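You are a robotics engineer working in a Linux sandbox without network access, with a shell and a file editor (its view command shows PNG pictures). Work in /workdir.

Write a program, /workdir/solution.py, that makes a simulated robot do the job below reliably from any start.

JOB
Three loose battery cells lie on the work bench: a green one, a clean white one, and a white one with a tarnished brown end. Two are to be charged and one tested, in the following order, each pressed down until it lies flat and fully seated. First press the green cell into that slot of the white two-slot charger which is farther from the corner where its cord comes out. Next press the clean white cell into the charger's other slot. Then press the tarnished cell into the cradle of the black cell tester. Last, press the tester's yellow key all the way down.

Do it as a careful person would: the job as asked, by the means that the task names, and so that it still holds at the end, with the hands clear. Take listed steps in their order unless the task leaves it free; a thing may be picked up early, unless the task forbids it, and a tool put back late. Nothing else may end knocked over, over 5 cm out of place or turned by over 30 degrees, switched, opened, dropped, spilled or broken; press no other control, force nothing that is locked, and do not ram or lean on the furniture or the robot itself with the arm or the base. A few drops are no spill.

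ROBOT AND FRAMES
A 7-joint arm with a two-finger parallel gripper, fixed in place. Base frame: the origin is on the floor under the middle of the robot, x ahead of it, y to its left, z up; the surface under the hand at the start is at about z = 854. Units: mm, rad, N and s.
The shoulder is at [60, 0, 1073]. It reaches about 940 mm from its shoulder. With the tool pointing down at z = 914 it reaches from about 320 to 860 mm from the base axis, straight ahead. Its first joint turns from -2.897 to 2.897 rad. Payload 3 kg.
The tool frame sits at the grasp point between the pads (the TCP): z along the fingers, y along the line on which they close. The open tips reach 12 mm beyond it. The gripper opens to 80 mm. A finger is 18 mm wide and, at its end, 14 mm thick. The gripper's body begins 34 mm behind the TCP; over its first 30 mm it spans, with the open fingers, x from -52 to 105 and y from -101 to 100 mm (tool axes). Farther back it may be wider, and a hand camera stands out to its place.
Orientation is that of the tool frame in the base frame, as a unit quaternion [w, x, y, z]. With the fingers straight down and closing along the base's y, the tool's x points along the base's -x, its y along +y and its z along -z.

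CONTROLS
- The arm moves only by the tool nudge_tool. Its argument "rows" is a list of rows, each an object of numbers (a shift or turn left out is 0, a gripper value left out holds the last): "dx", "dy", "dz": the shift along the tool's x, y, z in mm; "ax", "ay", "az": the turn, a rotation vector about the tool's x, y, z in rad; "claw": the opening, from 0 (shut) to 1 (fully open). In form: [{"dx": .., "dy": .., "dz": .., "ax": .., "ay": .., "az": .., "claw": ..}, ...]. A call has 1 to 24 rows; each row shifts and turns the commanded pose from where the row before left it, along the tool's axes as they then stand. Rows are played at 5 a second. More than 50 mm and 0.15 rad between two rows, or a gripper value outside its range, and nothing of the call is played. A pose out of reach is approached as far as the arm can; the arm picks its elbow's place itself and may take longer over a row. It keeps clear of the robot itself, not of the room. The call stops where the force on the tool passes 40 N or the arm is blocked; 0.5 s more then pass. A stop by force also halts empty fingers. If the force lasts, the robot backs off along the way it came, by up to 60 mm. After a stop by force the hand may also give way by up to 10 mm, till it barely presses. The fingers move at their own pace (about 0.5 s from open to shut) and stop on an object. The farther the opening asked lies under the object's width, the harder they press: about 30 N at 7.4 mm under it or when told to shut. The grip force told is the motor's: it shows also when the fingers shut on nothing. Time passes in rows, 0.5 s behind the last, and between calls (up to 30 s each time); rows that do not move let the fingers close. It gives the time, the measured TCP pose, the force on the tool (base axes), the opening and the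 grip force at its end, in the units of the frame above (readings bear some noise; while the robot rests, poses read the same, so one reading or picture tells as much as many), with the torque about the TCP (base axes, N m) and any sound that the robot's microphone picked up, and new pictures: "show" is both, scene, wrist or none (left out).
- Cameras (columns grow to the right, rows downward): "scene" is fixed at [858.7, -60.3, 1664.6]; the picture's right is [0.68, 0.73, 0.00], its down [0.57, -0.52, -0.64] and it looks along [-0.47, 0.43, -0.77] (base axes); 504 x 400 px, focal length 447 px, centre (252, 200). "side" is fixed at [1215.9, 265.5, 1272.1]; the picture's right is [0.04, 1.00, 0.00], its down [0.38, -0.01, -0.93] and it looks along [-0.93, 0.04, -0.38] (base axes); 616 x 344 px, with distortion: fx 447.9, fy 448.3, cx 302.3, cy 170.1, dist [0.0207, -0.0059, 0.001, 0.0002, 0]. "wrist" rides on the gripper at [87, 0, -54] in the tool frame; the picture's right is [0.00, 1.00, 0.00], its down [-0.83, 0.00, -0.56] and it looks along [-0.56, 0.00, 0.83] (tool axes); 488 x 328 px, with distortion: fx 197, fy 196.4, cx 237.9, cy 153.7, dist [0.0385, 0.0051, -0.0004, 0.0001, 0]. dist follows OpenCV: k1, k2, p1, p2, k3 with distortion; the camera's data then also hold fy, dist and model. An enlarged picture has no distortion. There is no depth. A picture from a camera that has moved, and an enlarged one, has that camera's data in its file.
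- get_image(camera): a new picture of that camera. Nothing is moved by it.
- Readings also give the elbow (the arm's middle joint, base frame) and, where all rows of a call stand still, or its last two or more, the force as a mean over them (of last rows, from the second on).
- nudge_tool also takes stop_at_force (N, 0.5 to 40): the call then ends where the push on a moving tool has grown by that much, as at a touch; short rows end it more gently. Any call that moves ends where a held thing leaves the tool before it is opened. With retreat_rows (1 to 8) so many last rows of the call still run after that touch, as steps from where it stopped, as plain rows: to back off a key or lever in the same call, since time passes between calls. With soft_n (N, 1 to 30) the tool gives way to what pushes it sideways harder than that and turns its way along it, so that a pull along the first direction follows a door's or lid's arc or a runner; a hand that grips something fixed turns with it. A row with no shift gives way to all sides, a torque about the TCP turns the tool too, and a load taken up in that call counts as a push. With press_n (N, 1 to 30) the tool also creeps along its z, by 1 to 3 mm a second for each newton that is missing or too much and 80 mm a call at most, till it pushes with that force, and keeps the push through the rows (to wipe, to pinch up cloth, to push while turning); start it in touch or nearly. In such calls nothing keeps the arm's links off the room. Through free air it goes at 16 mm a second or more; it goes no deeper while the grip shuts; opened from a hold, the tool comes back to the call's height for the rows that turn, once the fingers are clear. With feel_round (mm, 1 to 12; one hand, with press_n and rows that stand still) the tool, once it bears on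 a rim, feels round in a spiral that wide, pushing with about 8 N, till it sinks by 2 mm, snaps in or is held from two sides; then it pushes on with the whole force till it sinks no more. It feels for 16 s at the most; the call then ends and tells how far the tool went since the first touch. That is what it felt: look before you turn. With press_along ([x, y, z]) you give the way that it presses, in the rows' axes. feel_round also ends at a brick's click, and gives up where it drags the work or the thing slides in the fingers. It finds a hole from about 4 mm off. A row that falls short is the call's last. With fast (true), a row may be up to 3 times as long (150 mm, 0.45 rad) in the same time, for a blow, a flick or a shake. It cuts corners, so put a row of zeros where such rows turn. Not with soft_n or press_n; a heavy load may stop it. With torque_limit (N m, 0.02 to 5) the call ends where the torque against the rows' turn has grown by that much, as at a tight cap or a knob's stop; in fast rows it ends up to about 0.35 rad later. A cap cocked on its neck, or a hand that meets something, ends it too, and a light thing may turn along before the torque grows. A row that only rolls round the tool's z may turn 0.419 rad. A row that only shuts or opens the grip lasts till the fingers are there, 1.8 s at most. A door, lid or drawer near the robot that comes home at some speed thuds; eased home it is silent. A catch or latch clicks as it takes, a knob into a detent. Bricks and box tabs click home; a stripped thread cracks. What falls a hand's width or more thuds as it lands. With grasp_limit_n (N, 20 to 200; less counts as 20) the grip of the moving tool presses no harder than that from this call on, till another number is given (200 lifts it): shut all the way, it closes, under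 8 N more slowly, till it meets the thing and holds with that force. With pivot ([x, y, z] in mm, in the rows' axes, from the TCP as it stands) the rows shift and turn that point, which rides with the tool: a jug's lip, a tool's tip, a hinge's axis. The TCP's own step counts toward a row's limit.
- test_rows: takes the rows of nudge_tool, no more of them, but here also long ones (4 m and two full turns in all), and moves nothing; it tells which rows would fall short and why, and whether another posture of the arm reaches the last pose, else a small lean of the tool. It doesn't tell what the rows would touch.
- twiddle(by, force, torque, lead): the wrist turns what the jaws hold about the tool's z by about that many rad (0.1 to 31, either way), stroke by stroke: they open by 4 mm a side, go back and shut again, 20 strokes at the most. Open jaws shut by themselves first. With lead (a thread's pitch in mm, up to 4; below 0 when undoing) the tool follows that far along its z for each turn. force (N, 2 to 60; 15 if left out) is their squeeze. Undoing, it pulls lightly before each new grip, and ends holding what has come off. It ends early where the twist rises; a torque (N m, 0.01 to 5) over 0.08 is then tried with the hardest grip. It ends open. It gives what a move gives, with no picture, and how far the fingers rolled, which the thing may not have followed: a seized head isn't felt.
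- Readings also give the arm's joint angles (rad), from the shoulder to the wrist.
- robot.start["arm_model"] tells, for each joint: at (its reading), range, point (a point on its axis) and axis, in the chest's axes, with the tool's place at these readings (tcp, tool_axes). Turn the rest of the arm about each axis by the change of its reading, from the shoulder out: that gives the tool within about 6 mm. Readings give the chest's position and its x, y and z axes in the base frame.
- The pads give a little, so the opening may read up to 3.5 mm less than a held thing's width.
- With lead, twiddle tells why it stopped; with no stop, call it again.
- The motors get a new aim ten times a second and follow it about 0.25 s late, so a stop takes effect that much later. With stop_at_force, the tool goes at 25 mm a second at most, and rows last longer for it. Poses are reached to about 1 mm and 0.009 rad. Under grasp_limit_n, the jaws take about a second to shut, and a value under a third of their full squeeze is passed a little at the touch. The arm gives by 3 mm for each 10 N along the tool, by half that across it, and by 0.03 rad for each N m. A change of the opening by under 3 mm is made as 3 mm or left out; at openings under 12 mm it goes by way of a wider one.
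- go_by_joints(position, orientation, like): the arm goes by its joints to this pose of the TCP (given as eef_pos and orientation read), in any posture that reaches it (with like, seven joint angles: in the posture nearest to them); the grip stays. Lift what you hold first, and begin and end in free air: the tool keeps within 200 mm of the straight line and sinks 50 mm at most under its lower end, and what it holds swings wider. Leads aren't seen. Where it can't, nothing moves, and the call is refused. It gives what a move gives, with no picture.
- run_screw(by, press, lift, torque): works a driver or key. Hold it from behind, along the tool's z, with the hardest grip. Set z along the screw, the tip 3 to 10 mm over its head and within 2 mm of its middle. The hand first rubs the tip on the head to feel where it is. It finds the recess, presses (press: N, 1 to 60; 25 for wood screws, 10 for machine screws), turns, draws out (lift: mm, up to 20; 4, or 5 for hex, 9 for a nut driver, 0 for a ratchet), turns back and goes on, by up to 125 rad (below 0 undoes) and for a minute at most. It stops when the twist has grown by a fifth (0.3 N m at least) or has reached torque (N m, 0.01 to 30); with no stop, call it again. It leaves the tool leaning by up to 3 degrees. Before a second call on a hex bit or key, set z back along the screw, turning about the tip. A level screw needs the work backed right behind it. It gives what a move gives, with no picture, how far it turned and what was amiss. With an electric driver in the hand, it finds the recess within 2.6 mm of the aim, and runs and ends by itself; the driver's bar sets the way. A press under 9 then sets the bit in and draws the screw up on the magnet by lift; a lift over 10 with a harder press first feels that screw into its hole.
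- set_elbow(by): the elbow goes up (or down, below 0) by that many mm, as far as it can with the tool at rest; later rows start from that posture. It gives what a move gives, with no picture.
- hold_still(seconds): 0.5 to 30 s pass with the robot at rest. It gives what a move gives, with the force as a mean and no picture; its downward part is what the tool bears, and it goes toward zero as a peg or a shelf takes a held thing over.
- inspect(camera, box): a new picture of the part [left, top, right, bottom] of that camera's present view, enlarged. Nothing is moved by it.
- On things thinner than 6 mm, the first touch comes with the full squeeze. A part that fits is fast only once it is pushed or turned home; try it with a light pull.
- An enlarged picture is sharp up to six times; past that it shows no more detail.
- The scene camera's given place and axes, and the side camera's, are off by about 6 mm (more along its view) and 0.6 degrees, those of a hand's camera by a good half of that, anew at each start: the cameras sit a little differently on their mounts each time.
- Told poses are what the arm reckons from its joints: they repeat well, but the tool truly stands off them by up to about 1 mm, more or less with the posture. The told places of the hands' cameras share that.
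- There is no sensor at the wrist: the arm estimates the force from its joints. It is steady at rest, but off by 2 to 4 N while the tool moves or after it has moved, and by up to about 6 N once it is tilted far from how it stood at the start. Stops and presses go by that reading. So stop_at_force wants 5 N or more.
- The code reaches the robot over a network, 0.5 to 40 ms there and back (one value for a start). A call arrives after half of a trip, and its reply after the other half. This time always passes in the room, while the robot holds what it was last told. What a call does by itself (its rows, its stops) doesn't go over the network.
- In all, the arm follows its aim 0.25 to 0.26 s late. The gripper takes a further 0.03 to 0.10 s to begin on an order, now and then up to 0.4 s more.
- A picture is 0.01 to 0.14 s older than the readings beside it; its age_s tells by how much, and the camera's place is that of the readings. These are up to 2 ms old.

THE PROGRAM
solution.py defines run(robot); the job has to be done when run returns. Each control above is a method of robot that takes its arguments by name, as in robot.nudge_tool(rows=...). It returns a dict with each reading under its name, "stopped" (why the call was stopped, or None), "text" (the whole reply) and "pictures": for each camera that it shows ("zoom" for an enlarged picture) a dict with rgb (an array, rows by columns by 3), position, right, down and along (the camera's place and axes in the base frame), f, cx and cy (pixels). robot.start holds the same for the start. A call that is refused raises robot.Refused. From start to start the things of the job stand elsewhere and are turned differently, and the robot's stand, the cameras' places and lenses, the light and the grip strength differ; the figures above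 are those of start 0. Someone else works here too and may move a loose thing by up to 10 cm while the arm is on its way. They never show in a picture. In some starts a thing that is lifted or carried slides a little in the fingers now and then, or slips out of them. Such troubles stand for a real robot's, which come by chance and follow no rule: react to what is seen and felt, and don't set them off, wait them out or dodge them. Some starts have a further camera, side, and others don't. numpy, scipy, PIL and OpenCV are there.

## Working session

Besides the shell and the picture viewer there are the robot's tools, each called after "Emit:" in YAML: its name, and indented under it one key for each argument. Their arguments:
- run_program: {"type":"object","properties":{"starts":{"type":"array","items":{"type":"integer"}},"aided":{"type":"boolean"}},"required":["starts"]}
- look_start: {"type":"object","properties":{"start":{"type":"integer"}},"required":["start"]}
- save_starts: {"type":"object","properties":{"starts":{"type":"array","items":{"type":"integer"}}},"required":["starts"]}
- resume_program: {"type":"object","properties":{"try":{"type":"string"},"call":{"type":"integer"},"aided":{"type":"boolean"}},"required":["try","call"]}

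Start 0 reads:
time: 0.0
eef_pos: [187.1, 331.9, 1097.4]
orientation: [0.0, 0.0, 1.0, 0.0]
wrist_force: [0.0, 0.0, 0.0]
ft_torque: [0.0, 0.0, 0.0]
grip_width: 80.0
finger_force: 0.1
joint angles: [1.192, -0.627, 0.01, 2.597, 0.007, 1.173, 1.199]
elbow: [15.0, -110.0, 1377.1]
chest position: [0.0, 0.1, 1072.9]
chest axes: [[1.0, 0.0, 0.0], [0.0, 1.0, 0.0], [0.0, 0.0, 1.0]]
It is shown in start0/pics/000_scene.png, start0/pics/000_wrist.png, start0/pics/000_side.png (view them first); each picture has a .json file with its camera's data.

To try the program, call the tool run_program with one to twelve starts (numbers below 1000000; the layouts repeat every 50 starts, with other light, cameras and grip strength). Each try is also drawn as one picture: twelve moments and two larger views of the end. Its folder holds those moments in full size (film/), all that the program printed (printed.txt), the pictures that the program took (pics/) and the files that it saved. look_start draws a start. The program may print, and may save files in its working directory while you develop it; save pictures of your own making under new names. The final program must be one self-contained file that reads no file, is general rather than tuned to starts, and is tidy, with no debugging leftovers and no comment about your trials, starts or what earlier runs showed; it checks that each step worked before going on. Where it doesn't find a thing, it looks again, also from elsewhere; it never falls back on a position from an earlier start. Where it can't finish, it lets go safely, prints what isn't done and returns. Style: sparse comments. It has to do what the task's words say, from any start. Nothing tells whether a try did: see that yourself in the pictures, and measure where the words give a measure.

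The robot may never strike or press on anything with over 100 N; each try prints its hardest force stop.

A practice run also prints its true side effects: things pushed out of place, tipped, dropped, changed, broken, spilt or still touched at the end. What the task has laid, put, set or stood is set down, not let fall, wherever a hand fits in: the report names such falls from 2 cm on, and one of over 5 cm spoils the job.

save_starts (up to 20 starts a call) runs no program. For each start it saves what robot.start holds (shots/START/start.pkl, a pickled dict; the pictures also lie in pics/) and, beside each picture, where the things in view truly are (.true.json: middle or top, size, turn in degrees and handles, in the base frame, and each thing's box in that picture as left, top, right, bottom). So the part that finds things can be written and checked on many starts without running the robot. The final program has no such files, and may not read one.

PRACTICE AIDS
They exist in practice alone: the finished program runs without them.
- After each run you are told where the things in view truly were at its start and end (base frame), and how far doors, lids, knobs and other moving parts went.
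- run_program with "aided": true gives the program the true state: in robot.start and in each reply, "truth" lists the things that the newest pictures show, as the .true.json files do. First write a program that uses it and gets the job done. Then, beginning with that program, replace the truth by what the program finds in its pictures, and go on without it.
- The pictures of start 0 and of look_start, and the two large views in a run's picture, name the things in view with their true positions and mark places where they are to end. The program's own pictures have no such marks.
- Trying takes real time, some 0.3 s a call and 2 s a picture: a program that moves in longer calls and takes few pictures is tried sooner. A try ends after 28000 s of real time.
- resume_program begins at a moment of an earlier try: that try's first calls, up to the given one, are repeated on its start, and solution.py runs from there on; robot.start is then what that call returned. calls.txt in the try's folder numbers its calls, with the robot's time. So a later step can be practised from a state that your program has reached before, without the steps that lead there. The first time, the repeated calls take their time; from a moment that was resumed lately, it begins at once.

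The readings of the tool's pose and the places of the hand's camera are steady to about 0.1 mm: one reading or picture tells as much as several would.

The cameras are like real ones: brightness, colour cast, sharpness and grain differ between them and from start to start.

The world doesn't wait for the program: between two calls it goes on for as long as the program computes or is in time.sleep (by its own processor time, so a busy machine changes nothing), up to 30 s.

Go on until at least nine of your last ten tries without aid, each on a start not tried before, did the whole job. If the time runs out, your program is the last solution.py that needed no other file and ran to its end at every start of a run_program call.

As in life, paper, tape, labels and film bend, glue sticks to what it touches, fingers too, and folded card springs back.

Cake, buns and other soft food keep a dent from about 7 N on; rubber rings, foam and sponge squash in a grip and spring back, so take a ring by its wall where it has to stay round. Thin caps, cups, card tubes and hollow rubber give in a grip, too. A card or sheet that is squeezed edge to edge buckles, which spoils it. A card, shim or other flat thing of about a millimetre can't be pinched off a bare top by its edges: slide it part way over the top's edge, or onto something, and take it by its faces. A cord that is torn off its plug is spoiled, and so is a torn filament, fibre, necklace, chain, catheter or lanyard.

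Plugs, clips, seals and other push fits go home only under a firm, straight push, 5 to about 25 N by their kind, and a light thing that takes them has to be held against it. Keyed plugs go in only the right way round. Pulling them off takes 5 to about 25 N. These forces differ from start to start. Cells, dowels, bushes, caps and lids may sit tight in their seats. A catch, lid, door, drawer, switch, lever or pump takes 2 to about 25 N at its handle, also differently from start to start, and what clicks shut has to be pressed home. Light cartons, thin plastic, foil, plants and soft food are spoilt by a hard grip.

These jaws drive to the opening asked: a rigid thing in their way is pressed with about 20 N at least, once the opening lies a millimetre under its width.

```bash
cd /workdir; ls -laR . | head -50; cat start0/pics/*.json; nproc; python3 -c "import cv2,scipy,numpy;print(cv2.__version__,scipy.__version__,numpy.__version__)"; pip list 2>/dev/null
```

```text
.:
total 16
drwxr-xr-x  4 agent agent 4096 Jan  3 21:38 .
drwxr-xr-x 22 root  root  4096 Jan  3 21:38 ..
drwxr-xr-x  2 agent agent 4096 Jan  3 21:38 pics
drwxr-xr-x  3 agent agent 4096 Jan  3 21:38 start0

./pics:
total 8
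drwxr-xr-x 2 agent agent 4096 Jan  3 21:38 .
drwxr-xr-x 4 agent agent 4096 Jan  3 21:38 ..

./start0:
total 12
drwxr-xr-x 3 agent agent 4096 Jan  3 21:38 .
drwxr-xr-x 4 agent agent 4096 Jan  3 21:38 ..
drwxr-xr-x 2 agent agent 4096 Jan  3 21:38 pics

./start0/pics:
total 992
drwxr-xr-x 2 agent agent   4096 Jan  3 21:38 .
drwxr-xr-x 3 agent agent   4096 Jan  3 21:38 ..
-rw-r--r-- 1 agent agent    195 Jan  1  1970 000_scene.json
-rw-r--r-- 1 agent agent 322256 Jan  1  1970 000_scene.png
-rw-r--r-- 1 agent agent    271 Jan  1  1970 000_side.json
-rw-r--r-- 1 agent agent 399097 Jan  1  1970 000_side.png
-rw-r--r-- 1 agent agent    273 Jan  1  1970 000_wrist.json
-rw-r--r-- 1 agent agent 266716 Jan  1  1970 000_wrist.png
{"position": [858.7, -60.3, 1664.6], "right": [0.6786, 0.7345, 0.0], "down": [0.5662, -0.5232, -0.6369], "along": [-0.4678, 0.4322, -0.7709], "f": 447.4, "cx": 252.0, "cy": 200.0, "age_s": 0.026}{"position": [1215.9, 265.5, 1272.1], "right": [0.0398, 0.9992, 0.0], "down": [0.3767, -0.015, -0.9262], "along": [-0.9255, 0.0369, -0.377], "f": 447.9, "cx": 302.3, "cy": 170.1, "fy": 448.3, "dist": [0.0207, -0.0059, 0.001, 0.0002, 0], "model": "radial", "age_s": 0.031}{"position": [100.0, 331.1, 1150.6], "right": [-0.0007, 1.0, -0.0011], "down": [0.8267, 0.0011, 0.5625], "along": [0.5625, -0.0005, -0.8267], "f": 197.0, "cx": 237.9, "cy": 153.7, "fy": 196.4, "dist": [0.0385, 0.0051, -0.0004, 0.0001, 0], "model": "radial", "age_s": 0.028}2
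4.12.0 1.16.1 2.3.5
```

View /workdir/start0/pics/000_scene.png

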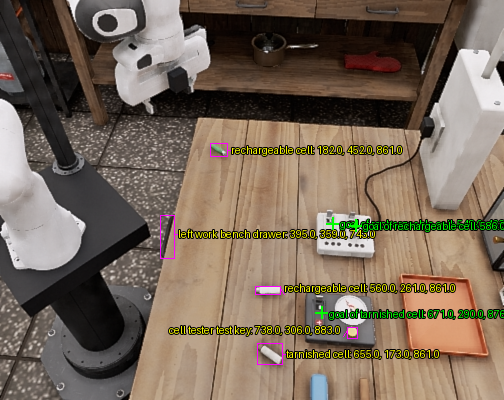

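View /workdir/start0/pics/000_wrist.png

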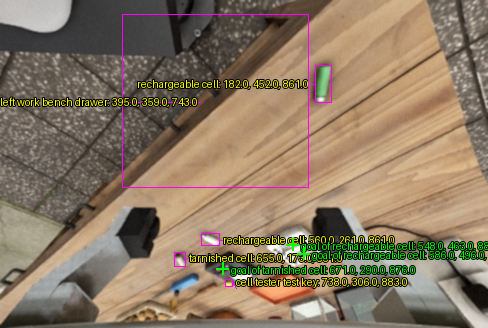

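View /workdir/start0/pics/000_side.png

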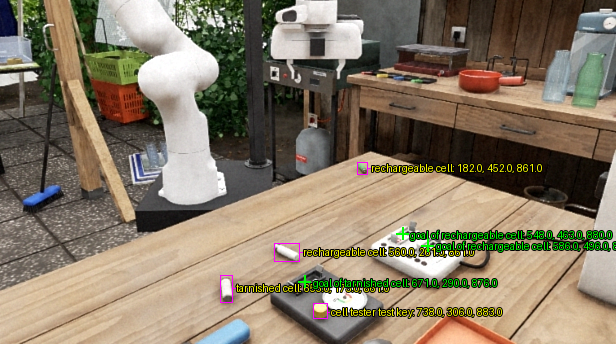

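Emit:
save_starts:
  starts: [0,1,2,3,4,5,6,7,8,9,10,11,12,13,14,15,16,17,18,19]

```text
shots/0: start.pkl, pics/000_scene.true.json, pics/000_wrist.true.json, pics/000_side.true.json
shots/1: start.pkl, pics/000_scene.true.json, pics/000_wrist.true.json, pics/000_side.true.json
shots/2: start.pkl, pics/000_scene.true.json, pics/000_wrist.true.json, pics/000_side.true.json
shots/3: start.pkl, pics/000_scene.true.json, pics/000_wrist.true.json, pics/000_side.true.json
shots/4: start.pkl, pics/000_scene.true.json, pics/000_wrist.true.json, pics/000_side.true.json
shots/5: start.pkl, pics/000_scene.true.json, pics/000_wrist.true.json, pics/000_side.true.json
shots/6: start.pkl, pics/000_scene.true.json, pics/000_wrist.true.json, pics/000_side.true.json
shots/7: start.pkl, pics/000_scene.true.json, pics/000_wrist.true.json, pics/000_side.true.json
shots/8: start.pkl, pics/000_scene.true.json, pics/000_wrist.true.json, pics/000_side.true.json
shots/9: start.pkl, pics/000_scene.true.json, pics/000_wrist.true.json, pics/000_side.true.json
shots/10: start.pkl, pics/000_scene.true.json, pics/000_wrist.true.json, pics/000_side.true.json
shots/11: start.pkl, pics/000_scene.true.json, pics/000_wrist.true.json, pics/000_side.true.json
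shots/12: start.pkl, pics/000_scene.true.json, pics/000_wrist.true.json, pics/000_side.true.json
shots/13: start.pkl, pics/000_scene.true.json, pics/000_wrist.true.json, pics/000_side.true.json
shots/14: start.pkl, pics/000_scene.true.json, pics/000_wrist.true.json, pics/000_side.true.json
shots/15: start.pkl, pics/000_scene.true.json, pics/000_wrist.true.json, pics/000_side.true.json
shots/16: start.pkl, pics/000_scene.true.json, pics/000_wrist.true.json, pics/000_side.true.json
shots/17: start.pkl, pics/000_scene.true.json, pics/000_wrist.true.json, pics/000_side.true.json
shots/18: start.pkl, pics/000_scene.true.json, pics/000_wrist.true.json, pics/000_side.true.json
shots/19: start.pkl, pics/000_scene.true.json, pics/000_wrist.true.json, pics/000_side.true.json
```

```bash
cd /workdir; ls -R shots | head -40; cat shots/0/pics/*.true.json; python3 -c "
import pickle
d=pickle.load(open('shots/0/start.pkl','rb'))
for k,v in d.items():
    if k!='pictures': print(k,v)
for k,v in d['pictures'].items(): print(k,{a:b for a,b in v.items() if a!='rgb'})
"
```

```text
shots:
0
1
10
11
12
13
14
15
16
17
18
19
2
3
4
5
6
7
8
9

shots/0:
pics
start.pkl

shots/0/pics:
000_scene.json
000_scene.png
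000_scene.true.json
000_side.json
000_side.png
000_side.true.json
000_wrist.json
000_wrist.png
000_wrist.true.json

shots/1:
pics
start.pkl
{"time_s": 0.0, "things": [{"name": "rechargeable cell", "centre": [182.0, 452.0, 861.0], "size": [50.0, 14.0, 14.0], "yaw": 5.0, "tilt": 0, "foot_top_z": [854.0, 868.0], "box": [210, 143, 227, 156]}, {"name": "front charger bay", "top": [548.0, 463.0, 880.0], "size": [56.0, 18.0], "yaw": -48.0}, {"name": "rechargeable cell", "centre": [560.0, 261.0, 861.0], "size": [50.0, 14.0, 14.0], "yaw": -134.0, "tilt": 0, "foot_top_z": [854.0, 868.0], "box": [255, 286, 280, 294]}, {"name": "back charger bay", "top": [586.0, 496.0, 880.0], "size": [56.0, 18.0], "yaw": -48.0}, {"name": "tarnished cell", "centre": [655.0, 173.0, 861.0], "size": [50.0, 14.0, 14.0], "yaw": -169.0, "tilt": 0, "foot_top_z": [854.0, 868.0], "box": [257, 343, 282, 364]}, {"name": "tester cradle", "top": [671.0, 290.0, 876.0], "size": [56.0, 18.0], "yaw": -48.0}, {"name": "cell tester test key", "centre": [738.0, 306.0, 883.0], "handles": [[738.0, 306.0, 889.0]], "moves": "slides", "axis": [0.0, 0.0, -1.0], "now": -0.0, "shut_open": [0.0, 5.0], "box": [347, 327, 357, 338]}, {"name": "left work bench drawer", "centre": [395.0, 359.0, 743.0], "handles": [[245.0, 223.0, 759.0]], "moves": "slides", "axis": [-0.74, -0.67, 0.0], "now": 0.0, "shut_open": [0.0, 320.0], "box": [160, 215, 174, 258]}]}{"time_s": 0.0, "things": [{"name": "rechargeable cell", "centre": [182.0, 452.0, 861.0], "size": [50.0, 14.0, 14.0], "yaw": 5.0, "tilt": 0, "foot_top_z": [854.0, 868.0], "box": [357, 162, 367, 174]}, {"name": "front charger bay", "top": [548.0, 463.0, 880.0], "size": [56.0, 18.0], "yaw": -48.0}, {"name": "rechargeable cell", "centre": [560.0, 261.0, 861.0], "size": [50.0, 14.0, 14.0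], "yaw": -134.0, "tilt": 0, "foot_top_z": [854.0, 868.0], "box": [274, 243, 299, 261]}, {"name": "back charger bay", "top": [586.0, 496.0, 880.0], "size": [56.0, 18.0], "yaw": -48.0}, {"name": "tarnished cell", "centre": [655.0, 173.0, 861.0], "size": [50.0, 14.0, 14.0], "yaw": -169.0, "tilt": 0, "foot_top_z": [854.0, 868.0], "box": [220, 275, 232, 302]}, {"name": "tester cradle", "top": [671.0, 290.0, 876.0], "size": [56.0, 18.0], "yaw": -48.0}, {"name": "cell tester test key", "centre": [738.0, 306.0, 883.0], "handles": [[738.0, 306.0, 889.0]], "moves": "slides", "axis": [0.0, 0.0, -1.0], "now": -0.0, "shut_open": [0.0, 5.0], "box": [313, 303, 327, 318]}, {"name": "left work bench drawer", "centre": [395.0, 359.0, 743.0], "handles": [[245.0, 223.0, 759.0]], "moves": "slides", "axis": [-0.74, -0.67, 0.0], "now": 0.0, "shut_open": [0.0, 320.0]}]}{"time_s": 0.0, "things": [{"name": "rechargeable cell", "centre": [182.0, 452.0, 861.0], "size": [50.0, 14.0, 14.0], "yaw": 5.0, "tilt": 0, "foot_top_z": [854.0, 868.0], "box": [315, 65, 331, 102]}, {"name": "front charger bay", "top": [548.0, 463.0, 880.0], "size": [56.0, 18.0], "yaw": -48.0}, {"name": "rechargeable cell", "centre": [560.0, 261.0, 861.0], "size": [50.0, 14.0, 14.0], "yaw": -134.0, "tilt": 0, "foot_top_z": [854.0, 868.0], "box": [201, 233, 219, 245]}, {"name": "back charger bay", "top": [586.0, 496.0, 880.0], "size": [56.0, 18.0], "yaw": -48.0}, {"name": "tarnished cell", "centre": [655.0, 173.0, 861.0], "size": [50.0, 14.0, 14.0], "yaw": -169.0, "tilt": 0, "foot_top_z": [854.0, 868.0], "box": [174, 252, 185, 266]}, {"name": "tester cradle", "top": [671.0, 290.0, 876.0], "size": [56.0, 18.0], "yaw": -48.0}, {"name": "cell tester test key", "centre": [738.0, 306.0, 883.0], "handles": [[738.0, 306.0, 889.0]], "moves":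 "slides", "axis": [0.0, 0.0, -1.0], "now": -0.0, "shut_open": [0.0, 5.0], "box": [225, 279, 232, 286]}, {"name": "left work bench drawer", "centre": [395.0, 359.0, 743.0], "handles": [[245.0, 223.0, 759.0]], "moves": "slides", "axis": [-0.74, -0.67, 0.0], "now": 0.0, "shut_open": [0.0, 320.0], "box": [122, 14, 308, 187]}]}stopped None
text time: 0.0
eef_pos: [187.1, 331.9, 1097.4]
orientation: [0.0, 0.0, 1.0, 0.0]
wrist_force: [0.0, 0.0, 0.0]
ft_torque: [0.0, 0.0, 0.0]
grip_width: 80.0
finger_force: 0.1
joint angles: [1.192, -0.627, 0.01, 2.597, 0.007, 1.173, 1.199]
elbow: [15.0, -110.0, 1377.1]
chest position: [0.0, 0.1, 1072.9]
chest axes: [[1.0, 0.0, 0.0], [0.0, 1.0, 0.0], [0.0, 0.0, 1.0]]
time 0.0
eef_pos [187.1, 331.9, 1097.4]
orientation [0.0, 0.0, 1.0, 0.0]
wrist_force [0.0, 0.0, 0.0]
ft_torque [0.0, 0.0, 0.0]
grip_width 80.0
finger_force 0.1
joint angles [1.192, -0.627, 0.01, 2.597, 0.007, 1.173, 1.199]
elbow [15.0, -110.0, 1377.1]
chest position [0.0, 0.1, 1072.9]
chest axes [[1.0, 0.0, 0.0], [0.0, 1.0, 0.0], [0.0, 0.0, 1.0]]
arm_model {'at': [1.19293, -0.62692, 0.01065, 2.59618, 0.00716, 1.17234, 1.19887], 'range': [[-2.86234, 2.86234], [-1.72788, 1.72788], [-2.86234, 2.86234], [0.10472, 3.03687], [-2.86234, 2.86234], [-0.57596, 3.12414], [-3.64774, 2.07694]], 'point': [[60.0, 0.0, 0.0], [60.0, 0.0, 0.0], [-8.4, -172.3, 255.9], [15.4, -109.9, 304.3], [155.2, 249.9, 231.3], [155.2, 249.9, 231.3], [187.1, 331.8, 124.3]], 'axis': [[0.0, 0.0, 1.0], [-0.9294, 0.369, 0.0], [-0.2164, -0.5452, 0.8099], [-0.9326, 0.361, -0.0062], [0.3349, 0.8586, -0.3881], [-0.9316, 0.3635, 0.0004], [-0.0004, 0.0, -1.0]], 'slides': [False, False, False, False, False, False, False], 'tcp': [187.1, 331.8, 24.3], 'tool_axes': [[-1.0, 0.0002, 0.0004], [0.0002, 1.0, 0.0], [-0.0004, 0.0, -1.0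]]}
scene {'position': array([ 858.7,  -60.3, 1664.6]), 'right': array([0.6786, 0.7345, 0.    ]), 'down': array([ 0.5662, -0.5232, -0.6369]), 'along': array([-0.4678,  0.4322, -0.7709]), 'f': 447.4, 'cx': 252.0, 'cy': 200.0, 'age_s': 0.026}
wrist {'position': array([ 100. ,  331.1, 1150.6]), 'right': array([-7.0e-04,  1.0e+00, -1.1e-03]), 'down': array([0.8267, 0.0011, 0.5625]), 'along': array([ 5.625e-01, -5.000e-04, -8.267e-01]), 'f': 197.0, 'cx': 237.9, 'cy': 153.7, 'fy': 196.4, 'dist': array([ 0.0385,  0.0051, -0.0004,  0.0001,  0.    ]), 'model': 'radial', 'age_s': 0.028}
side {'position': array([1215.9,  265.5, 1272.1]), 'right': array([0.0398, 0.9992, 0.    ]), 'down': array([ 0.3767, -0.015 , -0.9262]), 'along': array([-0.9255,  0.0369, -0.377 ]), 'f': 447.9, 'cx': 302.3, 'cy': 170.1, 'fy': 448.3, 'dist': array([ 0.0207, -0.0059,  0.001 ,  0.0002,  0.    ]), 'model': 'radial', 'age_s': 0.031}
```

Emit:
save_starts:
  starts: [20,21,22,23,24,25,26,27,28,29,30,31,32,33,34,35,36,37]

```text
shots/20: start.pkl, pics/000_scene.true.json, pics/000_wrist.true.json, pics/000_side.true.json
shots/21: start.pkl, pics/000_scene.true.json, pics/000_wrist.true.json, pics/000_side.true.json
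shots/22: start.pkl, pics/000_scene.true.json, pics/000_wrist.true.json, pics/000_side.true.json
shots/23: start.pkl, pics/000_scene.true.json, pics/000_wrist.true.json, pics/000_side.true.json
shots/24: start.pkl, pics/000_scene.true.json, pics/000_wrist.true.json, pics/000_side.true.json
shots/25: start.pkl, pics/000_scene.true.json, pics/000_wrist.true.json, pics/000_side.true.json
shots/26: start.pkl, pics/000_scene.true.json, pics/000_wrist.true.json, pics/000_side.true.json
shots/27: start.pkl, pics/000_scene.true.json, pics/000_wrist.true.json, pics/000_side.true.json
shots/28: start.pkl, pics/000_scene.true.json, pics/000_wrist.true.json, pics/000_side.true.json
shots/29: start.pkl, pics/000_scene.true.json, pics/000_wrist.true.json, pics/000_side.true.json
shots/30: start.pkl, pics/000_scene.true.json, pics/000_wrist.true.json, pics/000_side.true.json
shots/31: start.pkl, pics/000_scene.true.json, pics/000_wrist.true.json, pics/000_side.true.json
shots/32: start.pkl, pics/000_scene.true.json, pics/000_wrist.true.json, pics/000_side.true.json
shots/33: start.pkl, pics/000_scene.true.json, pics/000_wrist.true.json, pics/000_side.true.json
shots/34: start.pkl, pics/000_scene.true.json, pics/000_wrist.true.json, pics/000_side.true.json
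shots/35: start.pkl, pics/000_scene.true.json, pics/000_wrist.true.json, pics/000_side.true.json
shots/36: start.pkl, pics/000_scene.true.json, pics/000_wrist.true.json, pics/000_side.true.json
shots/37: start.pkl, pics/000_scene.true.json, pics/000_wrist.true.json, pics/000_side.true.json
```

```bash
cd /workdir; mkdir -p dev; cat > dev/mont.py <<'E'
import pickle,cv2,numpy as np,json,sys
def load(s): return pickle.load(open(f'/workdir/shots/{s}/start.pkl','rb'))
def mont(ims,n,name):
    h=max(i.shape[0] for i in ims);w=max(i.shape[1] for i in ims)
    R=(len(ims)+n-1)//n
    o=np.zeros((R*h,n*w,3),np.uint8)
    for k,i in enumerate(ims):
        if i.ndim==2:i=np.dstack([i]*3)
        o[k//n*h:k//n*h+i.shape[0],k%n*w:k%n*w+i.shape[1]]=i
    cv2.imwrite(name,o[...,::-1])
if __name__=='__main__':
    for b in range(0,36,12):
        mont([load(s)['pictures']['scene']['rgb'] for s in range(b,b+12)],4,f'/workdir/dev/m{b}.png')
    for s in range(38):
        d=load(s)
        print(s,d['eef_pos'],d['orientation'],d['chest position'],list(d['pictures']),d['pictures']['scene']['position'],d['pictures']['scene']['f'],d['pictures']['wrist']['f'],d['joint angles'])
        T={}
        for c in d['pictures']:
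            for t in json.load(open(f'/workdir/shots/{s}/pics/000_{c}.true.json'))['things']:
                T.setdefault((t['name'],tuple(t.get('centre',t.get('top'))),t.get('yaw')),[]).append(c[:2])
        print('   ',[(k[0][:9],[int(x) for x in k[1]],k[2],'' if 'sc' in v else 'NOSC') for k,v in T.items() if 'drawer' not in k[0]])
E
python3 dev/mont.py
```

```text
0 [187.1, 331.9, 1097.4] [0.0, 0.0, 1.0, 0.0] [0.0, 0.1, 1072.9] ['scene', 'wrist', 'side'] [ 858.7  -60.3 1664.6] 447.4 197.0 [1.192, -0.627, 0.01, 2.597, 0.007, 1.173, 1.199]
    [('rechargea', [182, 452, 861], 5.0, ''), ('front cha', [548, 463, 880], -48.0, ''), ('rechargea', [560, 261, 861], -134.0, ''), ('back char', [586, 496, 880], -48.0, ''), ('tarnished', [655, 173, 861], -169.0, ''), ('tester cr', [671, 290, 876], -48.0, ''), ('cell test', [738, 306, 883], None, '')]
1 [479.4, -154.5, 1178.9] [0.0, 0.0, 1.0, 0.0] [-0.1, -0.2, 1072.8] ['scene', 'wrist', 'side'] [ 154.6  638.2 1485.6] 492.0 197.0 [-0.325, -0.36, -0.024, 2.171, -0.009, 1.33, -0.344]
    [('rechargea', [583, 295, 849], 102.0, ''), ('front cha', [633, 40, 868], -88.0, ''), ('rechargea', [433, -148, 849], -92.0, ''), ('back char', [683, 41, 868], -88.0, ''), ('tarnished', [416, -280, 849], 107.0, ''), ('tester cr', [614, -171, 864], -88.0, ''), ('cell test', [675, -202, 871], None, ''), ('cell test', [654, -170, 862], -88.0, ''), ('stick lig', [620, -366, 871], None, ''), ('stick lig', [620, -391, 853], -88.0, ''), ('cell char', [668, 31, 864], -88.0, ''), ('candle sn', [700, -392, 858], -88.0, '')]
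2 [375.4, 63.4, 1123.7] [-0.001, -0.001, 1.0, 0.0] [-0.2, -0.0, 1073.1] ['scene', 'wrist', 'side'] [  89.   877.1 1612.1] 464.8 197.0 [0.283, -0.761, -0.07, 2.613, -0.049, 1.29, 0.246]
    [('rechargea', [133, 551, 859], -160.0, ''), ('front cha', [405, 495, 878], -44.0, ''), ('rechargea', [349, 212, 859], -49.0, ''), ('back char', [439, 531, 878], -44.0, ''), ('tarnished', [491, 277, 859], 139.0, ''), ('tester cr', [539, 332, 874], -44.0, ''), ('cell test', [605, 353, 881], None, ''), ('stick lig', [680, 197, 881], None, ''), ('stick lig', [698, 180, 863], -44.0, ''), ('cell test', [567, 361, 872], -44.0, '')]
3 [523.4, -111.3, 1113.9] [0.0, -0.001, 1.0, 0.0] [-0.0, 0.1, 1073.0] ['scene', 'wrist', 'side'] [ -75.5  367.5 1680.1] 445.0 197.0 [-0.117, -0.246, -0.112, 2.227, -0.03, 1.157, -0.213]
    [('rechargea', [313, 444, 856], -1.0, ''), ('front cha', [470, 451, 875], -49.0, ''), ('rechargea', [342, 144, 856], 157.0, ''), ('back char', [508, 484, 875], -49.0, ''), ('tarnished', [403, 64, 856], -174.0, ''), ('tester cr', [590, 277, 871], -49.0, ''), ('cell test', [657, 291, 878], None, ''), ('stick lig', [718, 130, 878], None, ''), ('stick lig', [735, 111, 860], -49.0, '')]
4 [532.4, -91.9, 1162.7] [0.0, 0.001, 1.0, 0.0] [0.1, 0.1, 1072.9] ['scene', 'wrist', 'side'] [ 173.8  621.8 1570.1] 476.1 197.0 [-0.154, -0.251, -0.033, 2.11, -0.009, 1.283, -0.183]
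    [('rechargea', [626, 293, 849], 76.0, ''), ('front cha', [663, 77, 868], -88.0, ''), ('rechargea', [379, -24, 849], -12.0, ''), ('back char', [713, 79, 868], -88.0, ''), ('tarnished', [397, -224, 849], -178.0, ''), ('tester cr', [644, -133, 864], -88.0, ''), ('cell test', [705, -165, 871], None, ''), ('cell test', [684, -132, 862], -88.0, ''), ('cell char', [698, 68, 864], -88.0, ''), ('stick lig', [649, -328, 871], None, ''), ('stick lig', [650, -353, 853], -88.0, ''), ('candle sn', [730, -354, 858], -88.0, '')]
5 [28.2, 507.2, 1159.3] [0.0, 0.0, 1.0, 0.0] [-0.0, 0.2, 1073.0] ['scene', 'wrist', 'side'] [ 987.4  526.1 1445. ] 467.7 197.0 [0.876, -0.223, 0.695, 2.03, 0.148, 1.286, 1.517]
    [('rechargea', [171, 496, 859], -143.0, ''), ('front cha', [435, 479, 878], -43.0, ''), ('rechargea', [201, 361, 859], 53.0, ''), ('back char', [469, 516, 878], -43.0, ''), ('tarnished', [460, 185, 859], -50.0, ''), ('tester cr', [573, 319, 874], -43.0, ''), ('cell test', [638, 340, 881], None, '')]
6 [-131.0, 467.0, 1146.5] [0.0, 0.0, 1.0, 0.0] [0.1, 0.1, 1072.9] ['scene', 'wrist', 'side'] [ 653.1  284.9 1580.5] 460.3 197.0 [1.316, -0.213, 0.593, 2.068, 0.124, 1.251, 1.861]
    [('rechargea', [34, 365, 852], 95.0, ''), ('front cha', [33, 649, 871], -4.0, ''), ('rechargea', [76, 328, 852], -125.0, ''), ('back char', [37, 699, 871], -4.0, ''), ('tarnished', [303, 391, 852], -46.0, ''), ('tester cr', [241, 610, 867], -4.0, ''), ('cell test', [278, 668, 874], None, ''), ('cell char', [46, 684, 867], -4.0, ''), ('cell char', [-120, 809, 860], None, '')]
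7 [297.6, 473.5, 1135.2] [0.0, -0.002, 1.0, -0.001] [0.0, 0.0, 1073.0] ['scene', 'wrist', 'side'] [ 607.8 -198.5 1598.7] 478.2 197.0 [1.077, -0.093, 0.028, 2.011, 0.003, 1.225, 1.101]
    [('rechargea', [298, 351, 858], 125.0, ''), ('front cha', [484, 467, 877], -48.0, ''), ('rechargea', [296, 228, 858], 69.0, ''), ('back char', [521, 501, 877], -48.0, ''), ('tarnished', [475, 152, 858], -48.0, ''), ('tester cr', [606, 295, 873], -48.0, ''), ('cell test', [673, 310, 880], None, ''), ('cell char', [517, 484, 873], -48.0, ''), ('cell char', [485, 689, 865], None, ''), ('cell char', [496, 802, 971], -48.0, '')]
8 [368.0, 172.4, 1169.5] [0.0, 0.0, 1.0, 0.0] [0.0, -0.3, 1073.0] ['scene', 'wrist', 'side'] [ 851.1  557.3 1590.1] 463.3 197.0 [0.44, -0.658, 0.054, 2.431, 0.033, 1.368, 0.476]
    [('rechargea', [229, 419, 865], -165.0, ''), ('front cha', [475, 440, 884], -51.0, ''), ('rechargea', [319, 266, 865], 11.0, ''), ('back char', [513, 472, 884], -51.0, ''), ('tarnished', [446, -15, 865], 82.0, ''), ('tester cr', [588, 261, 880], -51.0, ''), ('cell test', [655, 274, 887], None, ''), ('cell test', [619, 287, 878], -51.0, ''), ('cell char', [508, 454, 880], -51.0, ''), ('stick lig', [711, 110, 887], None, ''), ('stick lig', [727, 91, 869], -51.0, '')]
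9 [424.6, -78.3, 1169.3] [0.0, 0.001, 1.0, 0.001] [0.0, 0.1, 1073.0] ['scene', 'wrist', 'side'] [ 990.2  632.4 1452.5] 497.1 197.0 [-0.14, -0.592, -0.058, 2.386, -0.031, 1.347, -0.178]
    [('rechargea', [506, 352, 850], 143.0, ''), ('front cha', [495, 461, 869], -44.0, ''), ('rechargea', [478, 287, 850], 12.0, ''), ('back char', [530, 497, 869], -44.0, ''), ('tarnished', [566, 164, 850], 60.0, ''), ('tester cr', [629, 297, 865], -44.0, ''), ('cell test', [694, 317, 872], None, '')]
10 [321.8, 329.4, 1168.0] [0.0, 0.0, 1.0, 0.001] [-0.0, -0.1, 1073.0] ['scene', 'wrist', 'side'] [ 983.3  352.4 1570. ] 471.8 197.0 [0.864, -0.44, 0.028, 2.271, 0.014, 1.309, 0.887]
    [('rechargea', [457, 551, 851], 37.0, ''), ('front cha', [545, 413, 870], -52.0, ''), ('rechargea', [397, 269, 851], 108.0, ''), ('back char', [584, 444, 870], -52.0, ''), ('tarnished', [502, 115, 851], -161.0, ''), ('tester cr', [655, 233, 866], -52.0, ''), ('cell test', [723, 244, 873], None, ''), ('cell char', [578, 427, 866], -52.0, '')]
11 [395.5, 11.4, 1130.7] [0.0, 0.0, 1.0, 0.0] [0.1, -0.1, 1072.9] ['scene', 'wrist', 'side'] [ 660.7  691.3 1694. ] 473.8 197.0 [0.051, -0.712, -0.014, 2.567, -0.009, 1.286, 0.044]
    [('rechargea', [111, 607, 859], -139.0, ''), ('front cha', [393, 531, 878], -38.0, ''), ('rechargea', [383, 391, 859], 153.0, ''), ('back char', [424, 571, 878], -38.0, ''), ('tarnished', [517, 167, 859], -168.0, ''), ('tester cr', [542, 382, 874], -38.0, ''), ('cell test', [605, 408, 881], None, '')]
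12 [161.2, 475.6, 1169.9] [0.0, 0.001, 1.0, 0.0] [-0.1, -0.1, 1073.0] ['scene', 'wrist', 'side'] [1025.7  228.4 1530.9] 437.9 197.0 [1.339, -0.237, 0.021, 2.077, 0.005, 1.3, 1.358]
    [('rechargea', [438, 546, 864], 82.0, ''), ('front cha', [477, 458, 883], -44.0, ''), ('rechargea', [357, 200, 864], 159.0, ''), ('back char', [512, 494, 883], -44.0, ''), ('tarnished', [644, 170, 864], -2.0, ''), ('tester cr', [611, 294, 879], -44.0, ''), ('cell test', [677, 314, 886], None, '')]
13 [385.0, 8.8, 1164.1] [0.0, 0.0, 1.0, 0.0] [-0.1, -0.0, 1073.0] ['scene', 'wrist', 'side'] [ -44.1  674.8 1491.9] 500.3 197.0 [0.056, -0.75, -0.023, 2.506, -0.014, 1.388, 0.042]
    [('rechargea', [383, 292, 867], -95.0, ''), ('front cha', [500, 473, 886], -48.0, ''), ('rechargea', [434, 190, 867], -133.0, ''), ('back char', [538, 506, 886], -48.0, ''), ('tarnished', [503, 115, 867], 177.0, ''), ('tester cr', [621, 299, 882], -48.0, ''), ('cell test', [688, 314, 889], None, '')]
14 [398.9, 98.2, 1085.0] [0.0, 0.0, 1.0, 0.0] [0.1, -0.2, 1073.1] ['scene', 'wrist', 'side'] [ 916.   715.5 1442.6] 507.4 197.0 [0.269, -0.627, 0.012, 2.627, 0.007, 1.141, 0.276]
    [('rechargea', [340, 268, 849], -30.0, ''), ('front cha', [479, 491, 868], -44.0, ''), ('rechargea', [413, 207, 849], -60.0, ''), ('back char', [514, 528, 868], -44.0, ''), ('tarnished', [606, 120, 849], -32.0, ''), ('tester cr', [614, 328, 864], -44.0, ''), ('cell test', [679, 349, 871], None, ''), ('cell test', [641, 357, 862], -44.0, ''), ('stick lig', [754, 193, 871], None, ''), ('stick lig', [772, 176, 853], -44.0, '')]
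15 [537.1, 44.2, 1132.2] [0.0, 0.0, 1.0, 0.0] [-0.1, -0.1, 1073.0] ['scene', 'wrist', 'side'] [ 262.  -658.6 1469.9] 478.2 197.0 [0.08, -0.246, 0.01, 2.183, 0.003, 1.204, 0.089]
    [('rechargea', [413, 234, 855], -6.0, ''), ('front cha', [632, 33, 874], -85.0, ''), ('rechargea', [397, -42, 855], 177.0, ''), ('back char', [681, 38, 874], -85.0, ''), ('tarnished', [501, -245, 855], -174.0, ''), ('tester cr', [625, -178, 870], -85.0, ''), ('cell test', [688, -206, 877], None, ''), ('cell char', [667, 26, 870], -85.0, ''), ('cell test', [665, -175, 868], -85.0, ''), ('cell char', [766, 210, 863], None, ''), ('cell char', [843, 293, 968], -85.0, '')]
16 [412.7, 361.3, 1180.5] [0.0, 0.0, 1.0, 0.0] [-0.1, -0.2, 1072.9] ['scene', 'wrist', 'side'] [-513.5  879.  1754.1] 549.5 197.0 [0.784, -0.182, 0.012, 1.991, 0.002, 1.33, 0.796]
    [('rechargea', [228, 624, 860], -126.0, ''), ('front cha', [471, 496, 879], -48.0, ''), ('rechargea', [270, 324, 860], -71.0, ''), ('back char', [508, 529, 879], -48.0, ''), ('tarnished', [391, 98, 860], -83.0, ''), ('tester cr', [592, 323, 875], -48.0, ''), ('cell test', [658, 338, 882], None, ''), ('cell char', [504, 512, 875], -48.0, ''), ('cell test', [622, 349, 873], -48.0, '')]
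17 [191.4, 479.8, 1200.3] [0.0, 0.0, 1.0, 0.0] [0.1, 0.1, 1073.0] ['scene', 'wrist', 'side'] [ 612.8 -287.8 1554.1] 445.0 197.0 [1.271, -0.204, 0.03, 1.965, 0.005, 1.381, 1.299]
    [('rechargea', [139, 445, 862], 6.0, ''), ('front cha', [445, 475, 881], -40.0, ''), ('rechargea', [405, 198, 862], 91.0, ''), ('back char', [477, 513, 881], -40.0, ''), ('tarnished', [501, 75, 862], 27.0, ''), ('tester cr', [590, 321, 877], -40.0, ''), ('cell test', [654, 346, 884], None, ''), ('cell char', [475, 496, 877], -40.0, ''), ('cell char', [411, 808, 975], -40.0, '')]
18 [185.5, 382.7, 1121.8] [-0.003, 0.004, 1.0, -0.001] [-0.0, 0.2, 1073.0] ['scene', 'wrist', 'side'] [ 439.2  750.9 1653.7] 530.3 197.0 [1.241, -0.478, 0.009, 2.421, 0.01, 1.203, 1.251]
    [('rechargea', [291, 373, 856], 62.0, ''), ('front cha', [477, 454, 875], -47.0, ''), ('rechargea', [422, 233, 856], 79.0, ''), ('back char', [513, 488, 875], -47.0, ''), ('tarnished', [532, 208, 856], -135.0, ''), ('tester cr', [602, 283, 871], -47.0, ''), ('cell test', [668, 300, 878], None, ''), ('cell char', [509, 470, 871], -47.0, '')]
19 [291.0, 479.1, 1134.9] [0.0, 0.001, 1.0, 0.001] [-0.0, -0.0, 1072.9] ['scene', 'wrist', 'side'] [ 783.2 -118.9 1538.4] 498.6 197.0 [1.121, -0.089, 0.002, 2.007, 0.0, 1.222, 1.122]
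    [('rechargea', [118, 487, 862], 52.0, ''), ('front cha', [463, 538, 881], -42.0, ''), ('rechargea', [331, 361, 862], -116.0, ''), ('back char', [497, 575, 881], -42.0, ''), ('tarnished', [579, 298, 862], 24.0, ''), ('tester cr', [602, 379, 877], -42.0, ''), ('cell test', [667, 401, 884], None, ''), ('cell char', [494, 558, 877], -42.0, ''), ('cell char', [443, 759, 870], None, ''), ('cell test', [629, 408, 875], -42.0, ''), ('cell char', [443, 872, 975], -42.0, '')]
20 [460.4, 302.2, 1138.4] [0.0, -0.001, 1.0, 0.0] [-0.0, -0.2, 1072.9] ['scene', 'wrist', 'side'] [ 805.1 -130.1 1681. ] 514.7 197.0 [0.639, -0.182, 0.007, 2.1, 0.002, 1.222, 0.644]
    [('rechargea', [358, 231, 857], 64.0, ''), ('front cha', [523, 459, 876], -48.0, ''), ('rechargea', [514, 291, 857], 107.0, ''), ('back char', [560, 493, 876], -48.0, ''), ('tarnished', [700, 173, 857], 136.0, ''), ('tester cr', [647, 287, 872], -48.0, ''), ('cell test', [713, 303, 879], None, ''), ('cell char', [556, 475, 872], -48.0, ''), ('cell test', [676, 314, 870], -48.0, ''), ('stick lig', [795, 125, 861], -48.0, ''), ('stick lig', [778, 143, 879], None, '')]
21 [244.4, 474.5, 1133.2] [0.002, 0.0, 1.0, 0.0] [-0.0, 0.0, 1073.0] ['scene', 'wrist', 'side'] [ 798.3  753.5 1562.6] 468.4 197.0 [1.194, -0.155, 0.007, 2.086, -0.002, 1.211, 1.201]
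    [('rechargea', [470, 395, 862], -67.0, ''), ('front cha', [561, 448, 881], -51.0, ''), ('rechargea', [403, 198, 862], -53.0, ''), ('back char', [600, 479, 881], -51.0, ''), ('tarnished', [544, 72, 862], 7.0, ''), ('tester cr', [675, 270, 877], -51.0, ''), ('cell test', [743, 282, 884], None, ''), ('cell char', [595, 462, 877], -51.0, '')]
22 [489.8, 34.6, 1178.7] [0.0, 0.0, 1.0, 0.001] [-0.0, -0.2, 1073.1] ['scene', 'wrist', 'side'] [ 816.8 -147.  1523.5] 511.8 197.0 [0.031, -0.408, 0.04, 2.215, 0.017, 1.333, 0.065]
    [('rechargea', [452, 495, 849], -88.0, ''), ('front cha', [537, 451, 868], -50.0, ''), ('rechargea', [351, 303, 849], 32.0, ''), ('back char', [575, 483, 868], -50.0, ''), ('tarnished', [587, 145, 849], -132.0, ''), ('tester cr', [652, 274, 864], -50.0, ''), ('cell test', [719, 287, 871], None, ''), ('stick lig', [776, 124, 871], None, ''), ('stick lig', [792, 105, 853], -50.0, '')]
23 [347.5, 267.8, 1101.5] [0.0, 0.0, 1.0, 0.0] [-0.1, -0.0, 1073.1] ['scene', 'wrist', 'side'] [ 598.7  676.3 1700.6] 430.9 197.0 [0.949, -0.51, -0.178, 2.491, -0.094, 1.154, 0.833]
    [('rechargea', [214, 385, 859], -92.0, ''), ('front cha', [513, 442, 878], -51.0, ''), ('rechargea', [387, 281, 859], 17.0, ''), ('back char', [552, 474, 878], -51.0, ''), ('tarnished', [482, 49, 859], 18.0, ''), ('tester cr', [626, 263, 874], -51.0, ''), ('cell test', [694, 276, 881], None, ''), ('cell char', [547, 456, 874], -51.0, ''), ('cell test', [657, 289, 872], -51.0, '')]
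24 [373.2, -14.4, 1092.3] [0.0, 0.0, 1.0, 0.0] [0.1, -0.0, 1073.1] ['scene', 'wrist', 'side'] [ 939.4  -28.  1629.5] 420.7 197.0 [0.126, -0.787, -0.148, 2.704, -0.112, 1.222, 0.059]
    [('rechargea', [463, 108, 851], -132.0, ''), ('front cha', [639, -72, 870], -96.0, ''), ('rechargea', [301, -212, 851], 9.0, ''), ('back char', [689, -78, 870], -96.0, ''), ('tarnished', [284, -376, 851], -136.0, ''), ('tester cr', [591, -278, 866], -96.0, ''), ('cell test', [647, -317, 873], None, ''), ('cell char', [673, -86, 866], -96.0, ''), ('cell test', [631, -282, 864], -96.0, '')]
25 [58.0, 477.9, 1139.5] [0.0, 0.0, 1.0, 0.0] [-0.0, 0.1, 1073.1] ['scene', 'wrist', 'side'] [ 811.2  471.1 1666. ] 422.1 197.0 [1.028, -0.29, 0.496, 2.168, 0.145, 1.234, 1.459]
    [('rechargea', [221, 614, 862], -129.0, ''), ('front cha', [447, 519, 881], -42.0, ''), ('rechargea', [367, 175, 862], -140.0, ''), ('back char', [480, 556, 881], -42.0, ''), ('tarnished', [547, 284, 862], -55.0, ''), ('tester cr', [585, 359, 877], -42.0, ''), ('cell test', [650, 381, 884], None, '')]
26 [492.6, 196.9, 1198.5] [0.0, 0.0, 1.0, 0.0] [0.1, 0.0, 1073.1] ['scene', 'wrist', 'side'] [-376.7  484.8 1457.1] 506.8 197.0 [0.405, -0.272, 0.019, 2.04, 0.005, 1.374, 0.422]
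    [('rechargea', [120, 360, 864], -172.0, ''), ('front cha', [394, 488, 883], -40.0, ''), ('rechargea', [251, 328, 864], -119.0, ''), ('back char', [426, 526, 883], -40.0, ''), ('tarnished', [417, 175, 864], 161.0, ''), ('tester cr', [537, 333, 879], -40.0, ''), ('cell test', [601, 357, 886], None, ''), ('stick lig', [686, 207, 886], None, ''), ('stick lig', [705, 190, 868], -40.0, ''), ('cell test', [563, 364, 877], -40.0, ''), ('candle sn', [759, 249, 873], -40.0, '')]
27 [440.3, 183.2, 1178.0] [0.0, -0.001, 1.0, 0.0] [-0.0, -0.0, 1073.1] ['scene', 'wrist', 'side'] [-178.8  358.5 1610.4] 472.8 197.0 [0.405, -0.436, 0.037, 2.241, 0.016, 1.335, 0.433]
    [('rechargea', [219, 363, 865], -87.0, ''), ('front cha', [405, 486, 884], -42.0, ''), ('rechargea', [268, 217, 865], 1.0, ''), ('back char', [439, 523, 884], -42.0, ''), ('tarnished', [521, 188, 865], -110.0, ''), ('tester cr', [545, 327, 880], -42.0, ''), ('cell test', [610, 350, 887], None, ''), ('cell test', [572, 357, 878], -42.0, ''), ('stick lig', [690, 197, 887], None, ''), ('stick lig', [709, 181, 869], -42.0, ''), ('candle sn', [765, 238, 874], -42.0, ''), ('cell char', [436, 506, 880], -42.0, '')]
28 [430.7, 28.1, 1106.2] [-0.001, 0.0, 1.0, 0.0] [0.1, 0.1, 1073.2] ['scene', 'wrist', 'side'] [ 572.   737.  1625.7] 455.2 197.0 [0.052, -0.574, 0.021, 2.536, 0.012, 1.182, 0.065]
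    [('rechargea', [310, 284, 848], -6.0, ''), ('front cha', [538, 473, 867], -49.0, ''), ('rechargea', [453, 308, 848], -56.0, ''), ('back char', [576, 505, 867], -49.0, ''), ('tarnished', [597, 145, 848], -172.0, ''), ('tester cr', [657, 298, 863], -49.0, ''), ('cell test', [724, 313, 870], None, ''), ('stick lig', [785, 151, 870], None, ''), ('stick lig', [802, 132, 852], -49.0, '')]
29 [287.2, 390.5, 1111.6] [0.0, 0.0, 1.0, 0.0] [0.0, -0.0, 1073.0] ['scene', 'wrist', 'side'] [ 649.7 -137.8 1445.4] 502.1 197.0 [1.459, -0.344, -0.377, 2.306, -0.136, 1.162, 1.154]
    [('rechargea', [144, 651, 862], 176.0, ''), ('front cha', [393, 548, 881], -41.0, ''), ('rechargea', [373, 339, 862], -155.0, ''), ('back char', [426, 586, 881], -41.0, ''), ('tarnished', [540, 315, 862], -15.0, ''), ('tester cr', [536, 392, 877], -41.0, ''), ('cell test', [600, 416, 884], None, ''), ('cell char', [424, 568, 877], -41.0, ''), ('cell test', [562, 422, 875], -41.0, '')]
30 [524.9, 179.3, 1171.2] [0.0, 0.0, 1.0, 0.0] [-0.0, -0.0, 1072.9] ['scene', 'wrist', 'side'] [1099.9  206.3 1484.2] 523.0 197.0 [0.347, -0.199, 0.019, 2.035, 0.003, 1.306, 0.365]
    [('rechargea', [358, 334, 858], -25.0, ''), ('front cha', [510, 468, 877], -45.0, ''), ('rechargea', [494, 305, 858], -43.0, ''), ('back char', [545, 503, 877], -45.0, ''), ('tarnished', [644, 146, 858], 67.0, ''), ('tester cr', [639, 301, 873], -45.0, ''), ('cell test', [705, 319, 880], None, ''), ('cell test', [668, 329, 871], -45.0, ''), ('stick lig', [776, 162, 880], None, ''), ('stick lig', [793, 144, 862], -45.0, ''), ('cell char', [542, 486, 873], -45.0, ''), ('candle sn', [853, 198, 867], -45.0, '')]
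31 [406.9, 209.7, 1151.5] [0.0, 0.0, 1.0, 0.001] [0.2, 0.1, 1072.9] ['scene', 'wrist', 'side'] [-207.6  635.7 1461.4] 461.9 197.0 [0.513, -0.483, 0.026, 2.349, 0.014, 1.276, 0.532]
    [('rechargea', [289, 251, 865], -165.0, ''), ('front cha', [448, 479, 884], -48.0, ''), ('rechargea', [337, 182, 865], 33.0, ''), ('back char', [485, 512, 884], -48.0, ''), ('tarnished', [403, 56, 865], 70.0, ''), ('tester cr', [572, 307, 880], -48.0, ''), ('cell test', [638, 323, 887], None, ''), ('cell test', [601, 334, 878], -48.0, ''), ('stick lig', [703, 163, 887], None, ''), ('stick lig', [720, 145, 869], -48.0, ''), ('cell char', [481, 495, 880], -48.0, '')]
32 [431.0, 11.8, 1189.2] [0.0, 0.0, 1.0, 0.0] [-0.1, -0.0, 1073.0] ['scene', 'wrist', 'side'] [-130.7  653.1 1463. ] 457.9 197.0 [0.007, -0.597, 0.019, 2.34, 0.01, 1.398, 0.019]
    [('rechargea', [275, 352, 862], 170.0, ''), ('front cha', [437, 510, 881], -42.0, ''), ('rechargea', [394, 200, 862], 145.0, ''), ('back char', [470, 547, 881], -42.0, ''), ('tarnished', [631, 289, 862], 62.0, ''), ('tester cr', [576, 351, 877], -42.0, ''), ('cell test', [641, 373, 884], None, '')]
33 [271.9, 402.1, 1149.6] [0.0, 0.0, 1.0, 0.0] [-0.1, 0.0, 1072.9] ['scene', 'wrist', 'side'] [ 738.1 -140.  1536.7] 513.4 197.0 [1.168, -0.332, -0.073, 2.22, -0.024, 1.251, 1.107]
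    [('rechargea', [273, 399, 864], -8.0, ''), ('front cha', [431, 456, 883], -46.0, ''), ('rechargea', [324, 320, 864], 109.0, ''), ('back char', [467, 491, 883], -46.0, ''), ('tarnished', [493, 160, 864], -145.0, ''), ('tester cr', [558, 287, 879], -46.0, ''), ('cell test', [624, 305, 886], None, ''), ('cell char', [463, 473, 879], -46.0, ''), ('cell char', [425, 678, 872], None, ''), ('cell test', [587, 315, 877], -46.0, ''), ('cell char', [433, 791, 977], -46.0, '')]
34 [331.2, -257.3, 1112.3] [0.0, 0.0, 1.0, 0.001] [-0.1, 0.2, 1072.8] ['scene', 'wrist', 'side'] [1002.6  255.8 1513.2] 465.5 197.0 [-0.55, -0.581, -0.183, 2.517, -0.106, 1.201, -0.665]
    [('rechargea', [388, 164, 852], 26.0, ''), ('front cha', [650, 56, 871], -86.0, ''), ('rechargea', [348, 46, 852], -95.0, ''), ('back char', [700, 59, 871], -86.0, ''), ('tarnished', [398, -222, 852], -80.0, ''), ('tester cr', [640, -155, 867], -86.0, ''), ('cell test', [702, -184, 874], None, ''), ('stick lig', [653, -350, 874], None, ''), ('stick lig', [655, -375, 856], -86.0, ''), ('cell test', [680, -153, 865], -86.0, '')]
35 [-43.0, -545.9, 1083.2] [0.0, 0.0, 1.0, 0.0] [-0.0, 0.0, 1073.0] ['scene', 'wrist', 'side'] [ 851.2    5.  1421.8] 447.5 197.0 [-1.723, 0.014, -0.035, 2.019, 0.0, 1.108, -1.758]
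    [('rechargea', [392, -207, 851], 145.0, ''), ('front cha', [513, -406, 870], -132.0, ''), ('rechargea', [231, -306, 851], -93.0, ''), ('back char', [550, -439, 870], -132.0, ''), ('tarnished', [227, -554, 851], 15.0, ''), ('tester cr', [354, -545, 866], -132.0, ''), ('cell test', [376, -609, 873], None, ''), ('stick lig', [223, -689, 873], None, ''), ('stick lig', [207, -708, 855], -132.0, ''), ('walnut', [120, -869, 864], 138.0, ''), ('walnut', [86, -905, 864], 33.0, ''), ('candle sn', [264, -764, 860], -132.0, '')]
36 [405.0, 313.5, 1146.3] [0.0, -0.002, 1.0, 0.0] [0.1, -0.0, 1073.0] ['scene', 'wrist', 'side'] [ 577.8 -306.  1641.3] 485.6 197.0 [0.702, -0.291, 0.033, 2.192, 0.01, 1.243, 0.726]
    [('rechargea', [260, 280, 851], -148.0, ''), ('front cha', [460, 491, 870], -46.0, ''), ('rechargea', [351, 153, 851], 42.0, ''), ('back char', [496, 526, 870], -46.0, ''), ('tarnished', [545, 85, 851], -74.0, ''), ('tester cr', [587, 323, 866], -46.0, ''), ('cell test', [653, 340, 873], None, ''), ('cell char', [492, 509, 866], -46.0, ''), ('cell test', [616, 350, 864], -46.0, ''), ('stick lig', [739, 164, 855], -46.0, ''), ('stick lig', [722, 182, 873], None, '')]
37 [102.3, 468.4, 1113.2] [0.0, 0.001, 1.0, 0.0] [-0.1, -0.1, 1072.8] ['scene', 'wrist', 'side'] [ 525.8 -287.5 1464.8] 489.4 197.0 [1.222, -0.271, 0.241, 2.248, 0.07, 1.157, 1.426]
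    [('rechargea', [378, 613, 852], -148.0, ''), ('front cha', [462, 540, 871], -51.0, ''), ('rechargea', [171, 380, 852], 13.0, ''), ('back char', [501, 571, 871], -51.0, ''), ('tarnished', [412, 188, 852], -18.0, ''), ('tester cr', [575, 361, 867], -51.0, ''), ('cell test', [642, 373, 874], None, '')]
```

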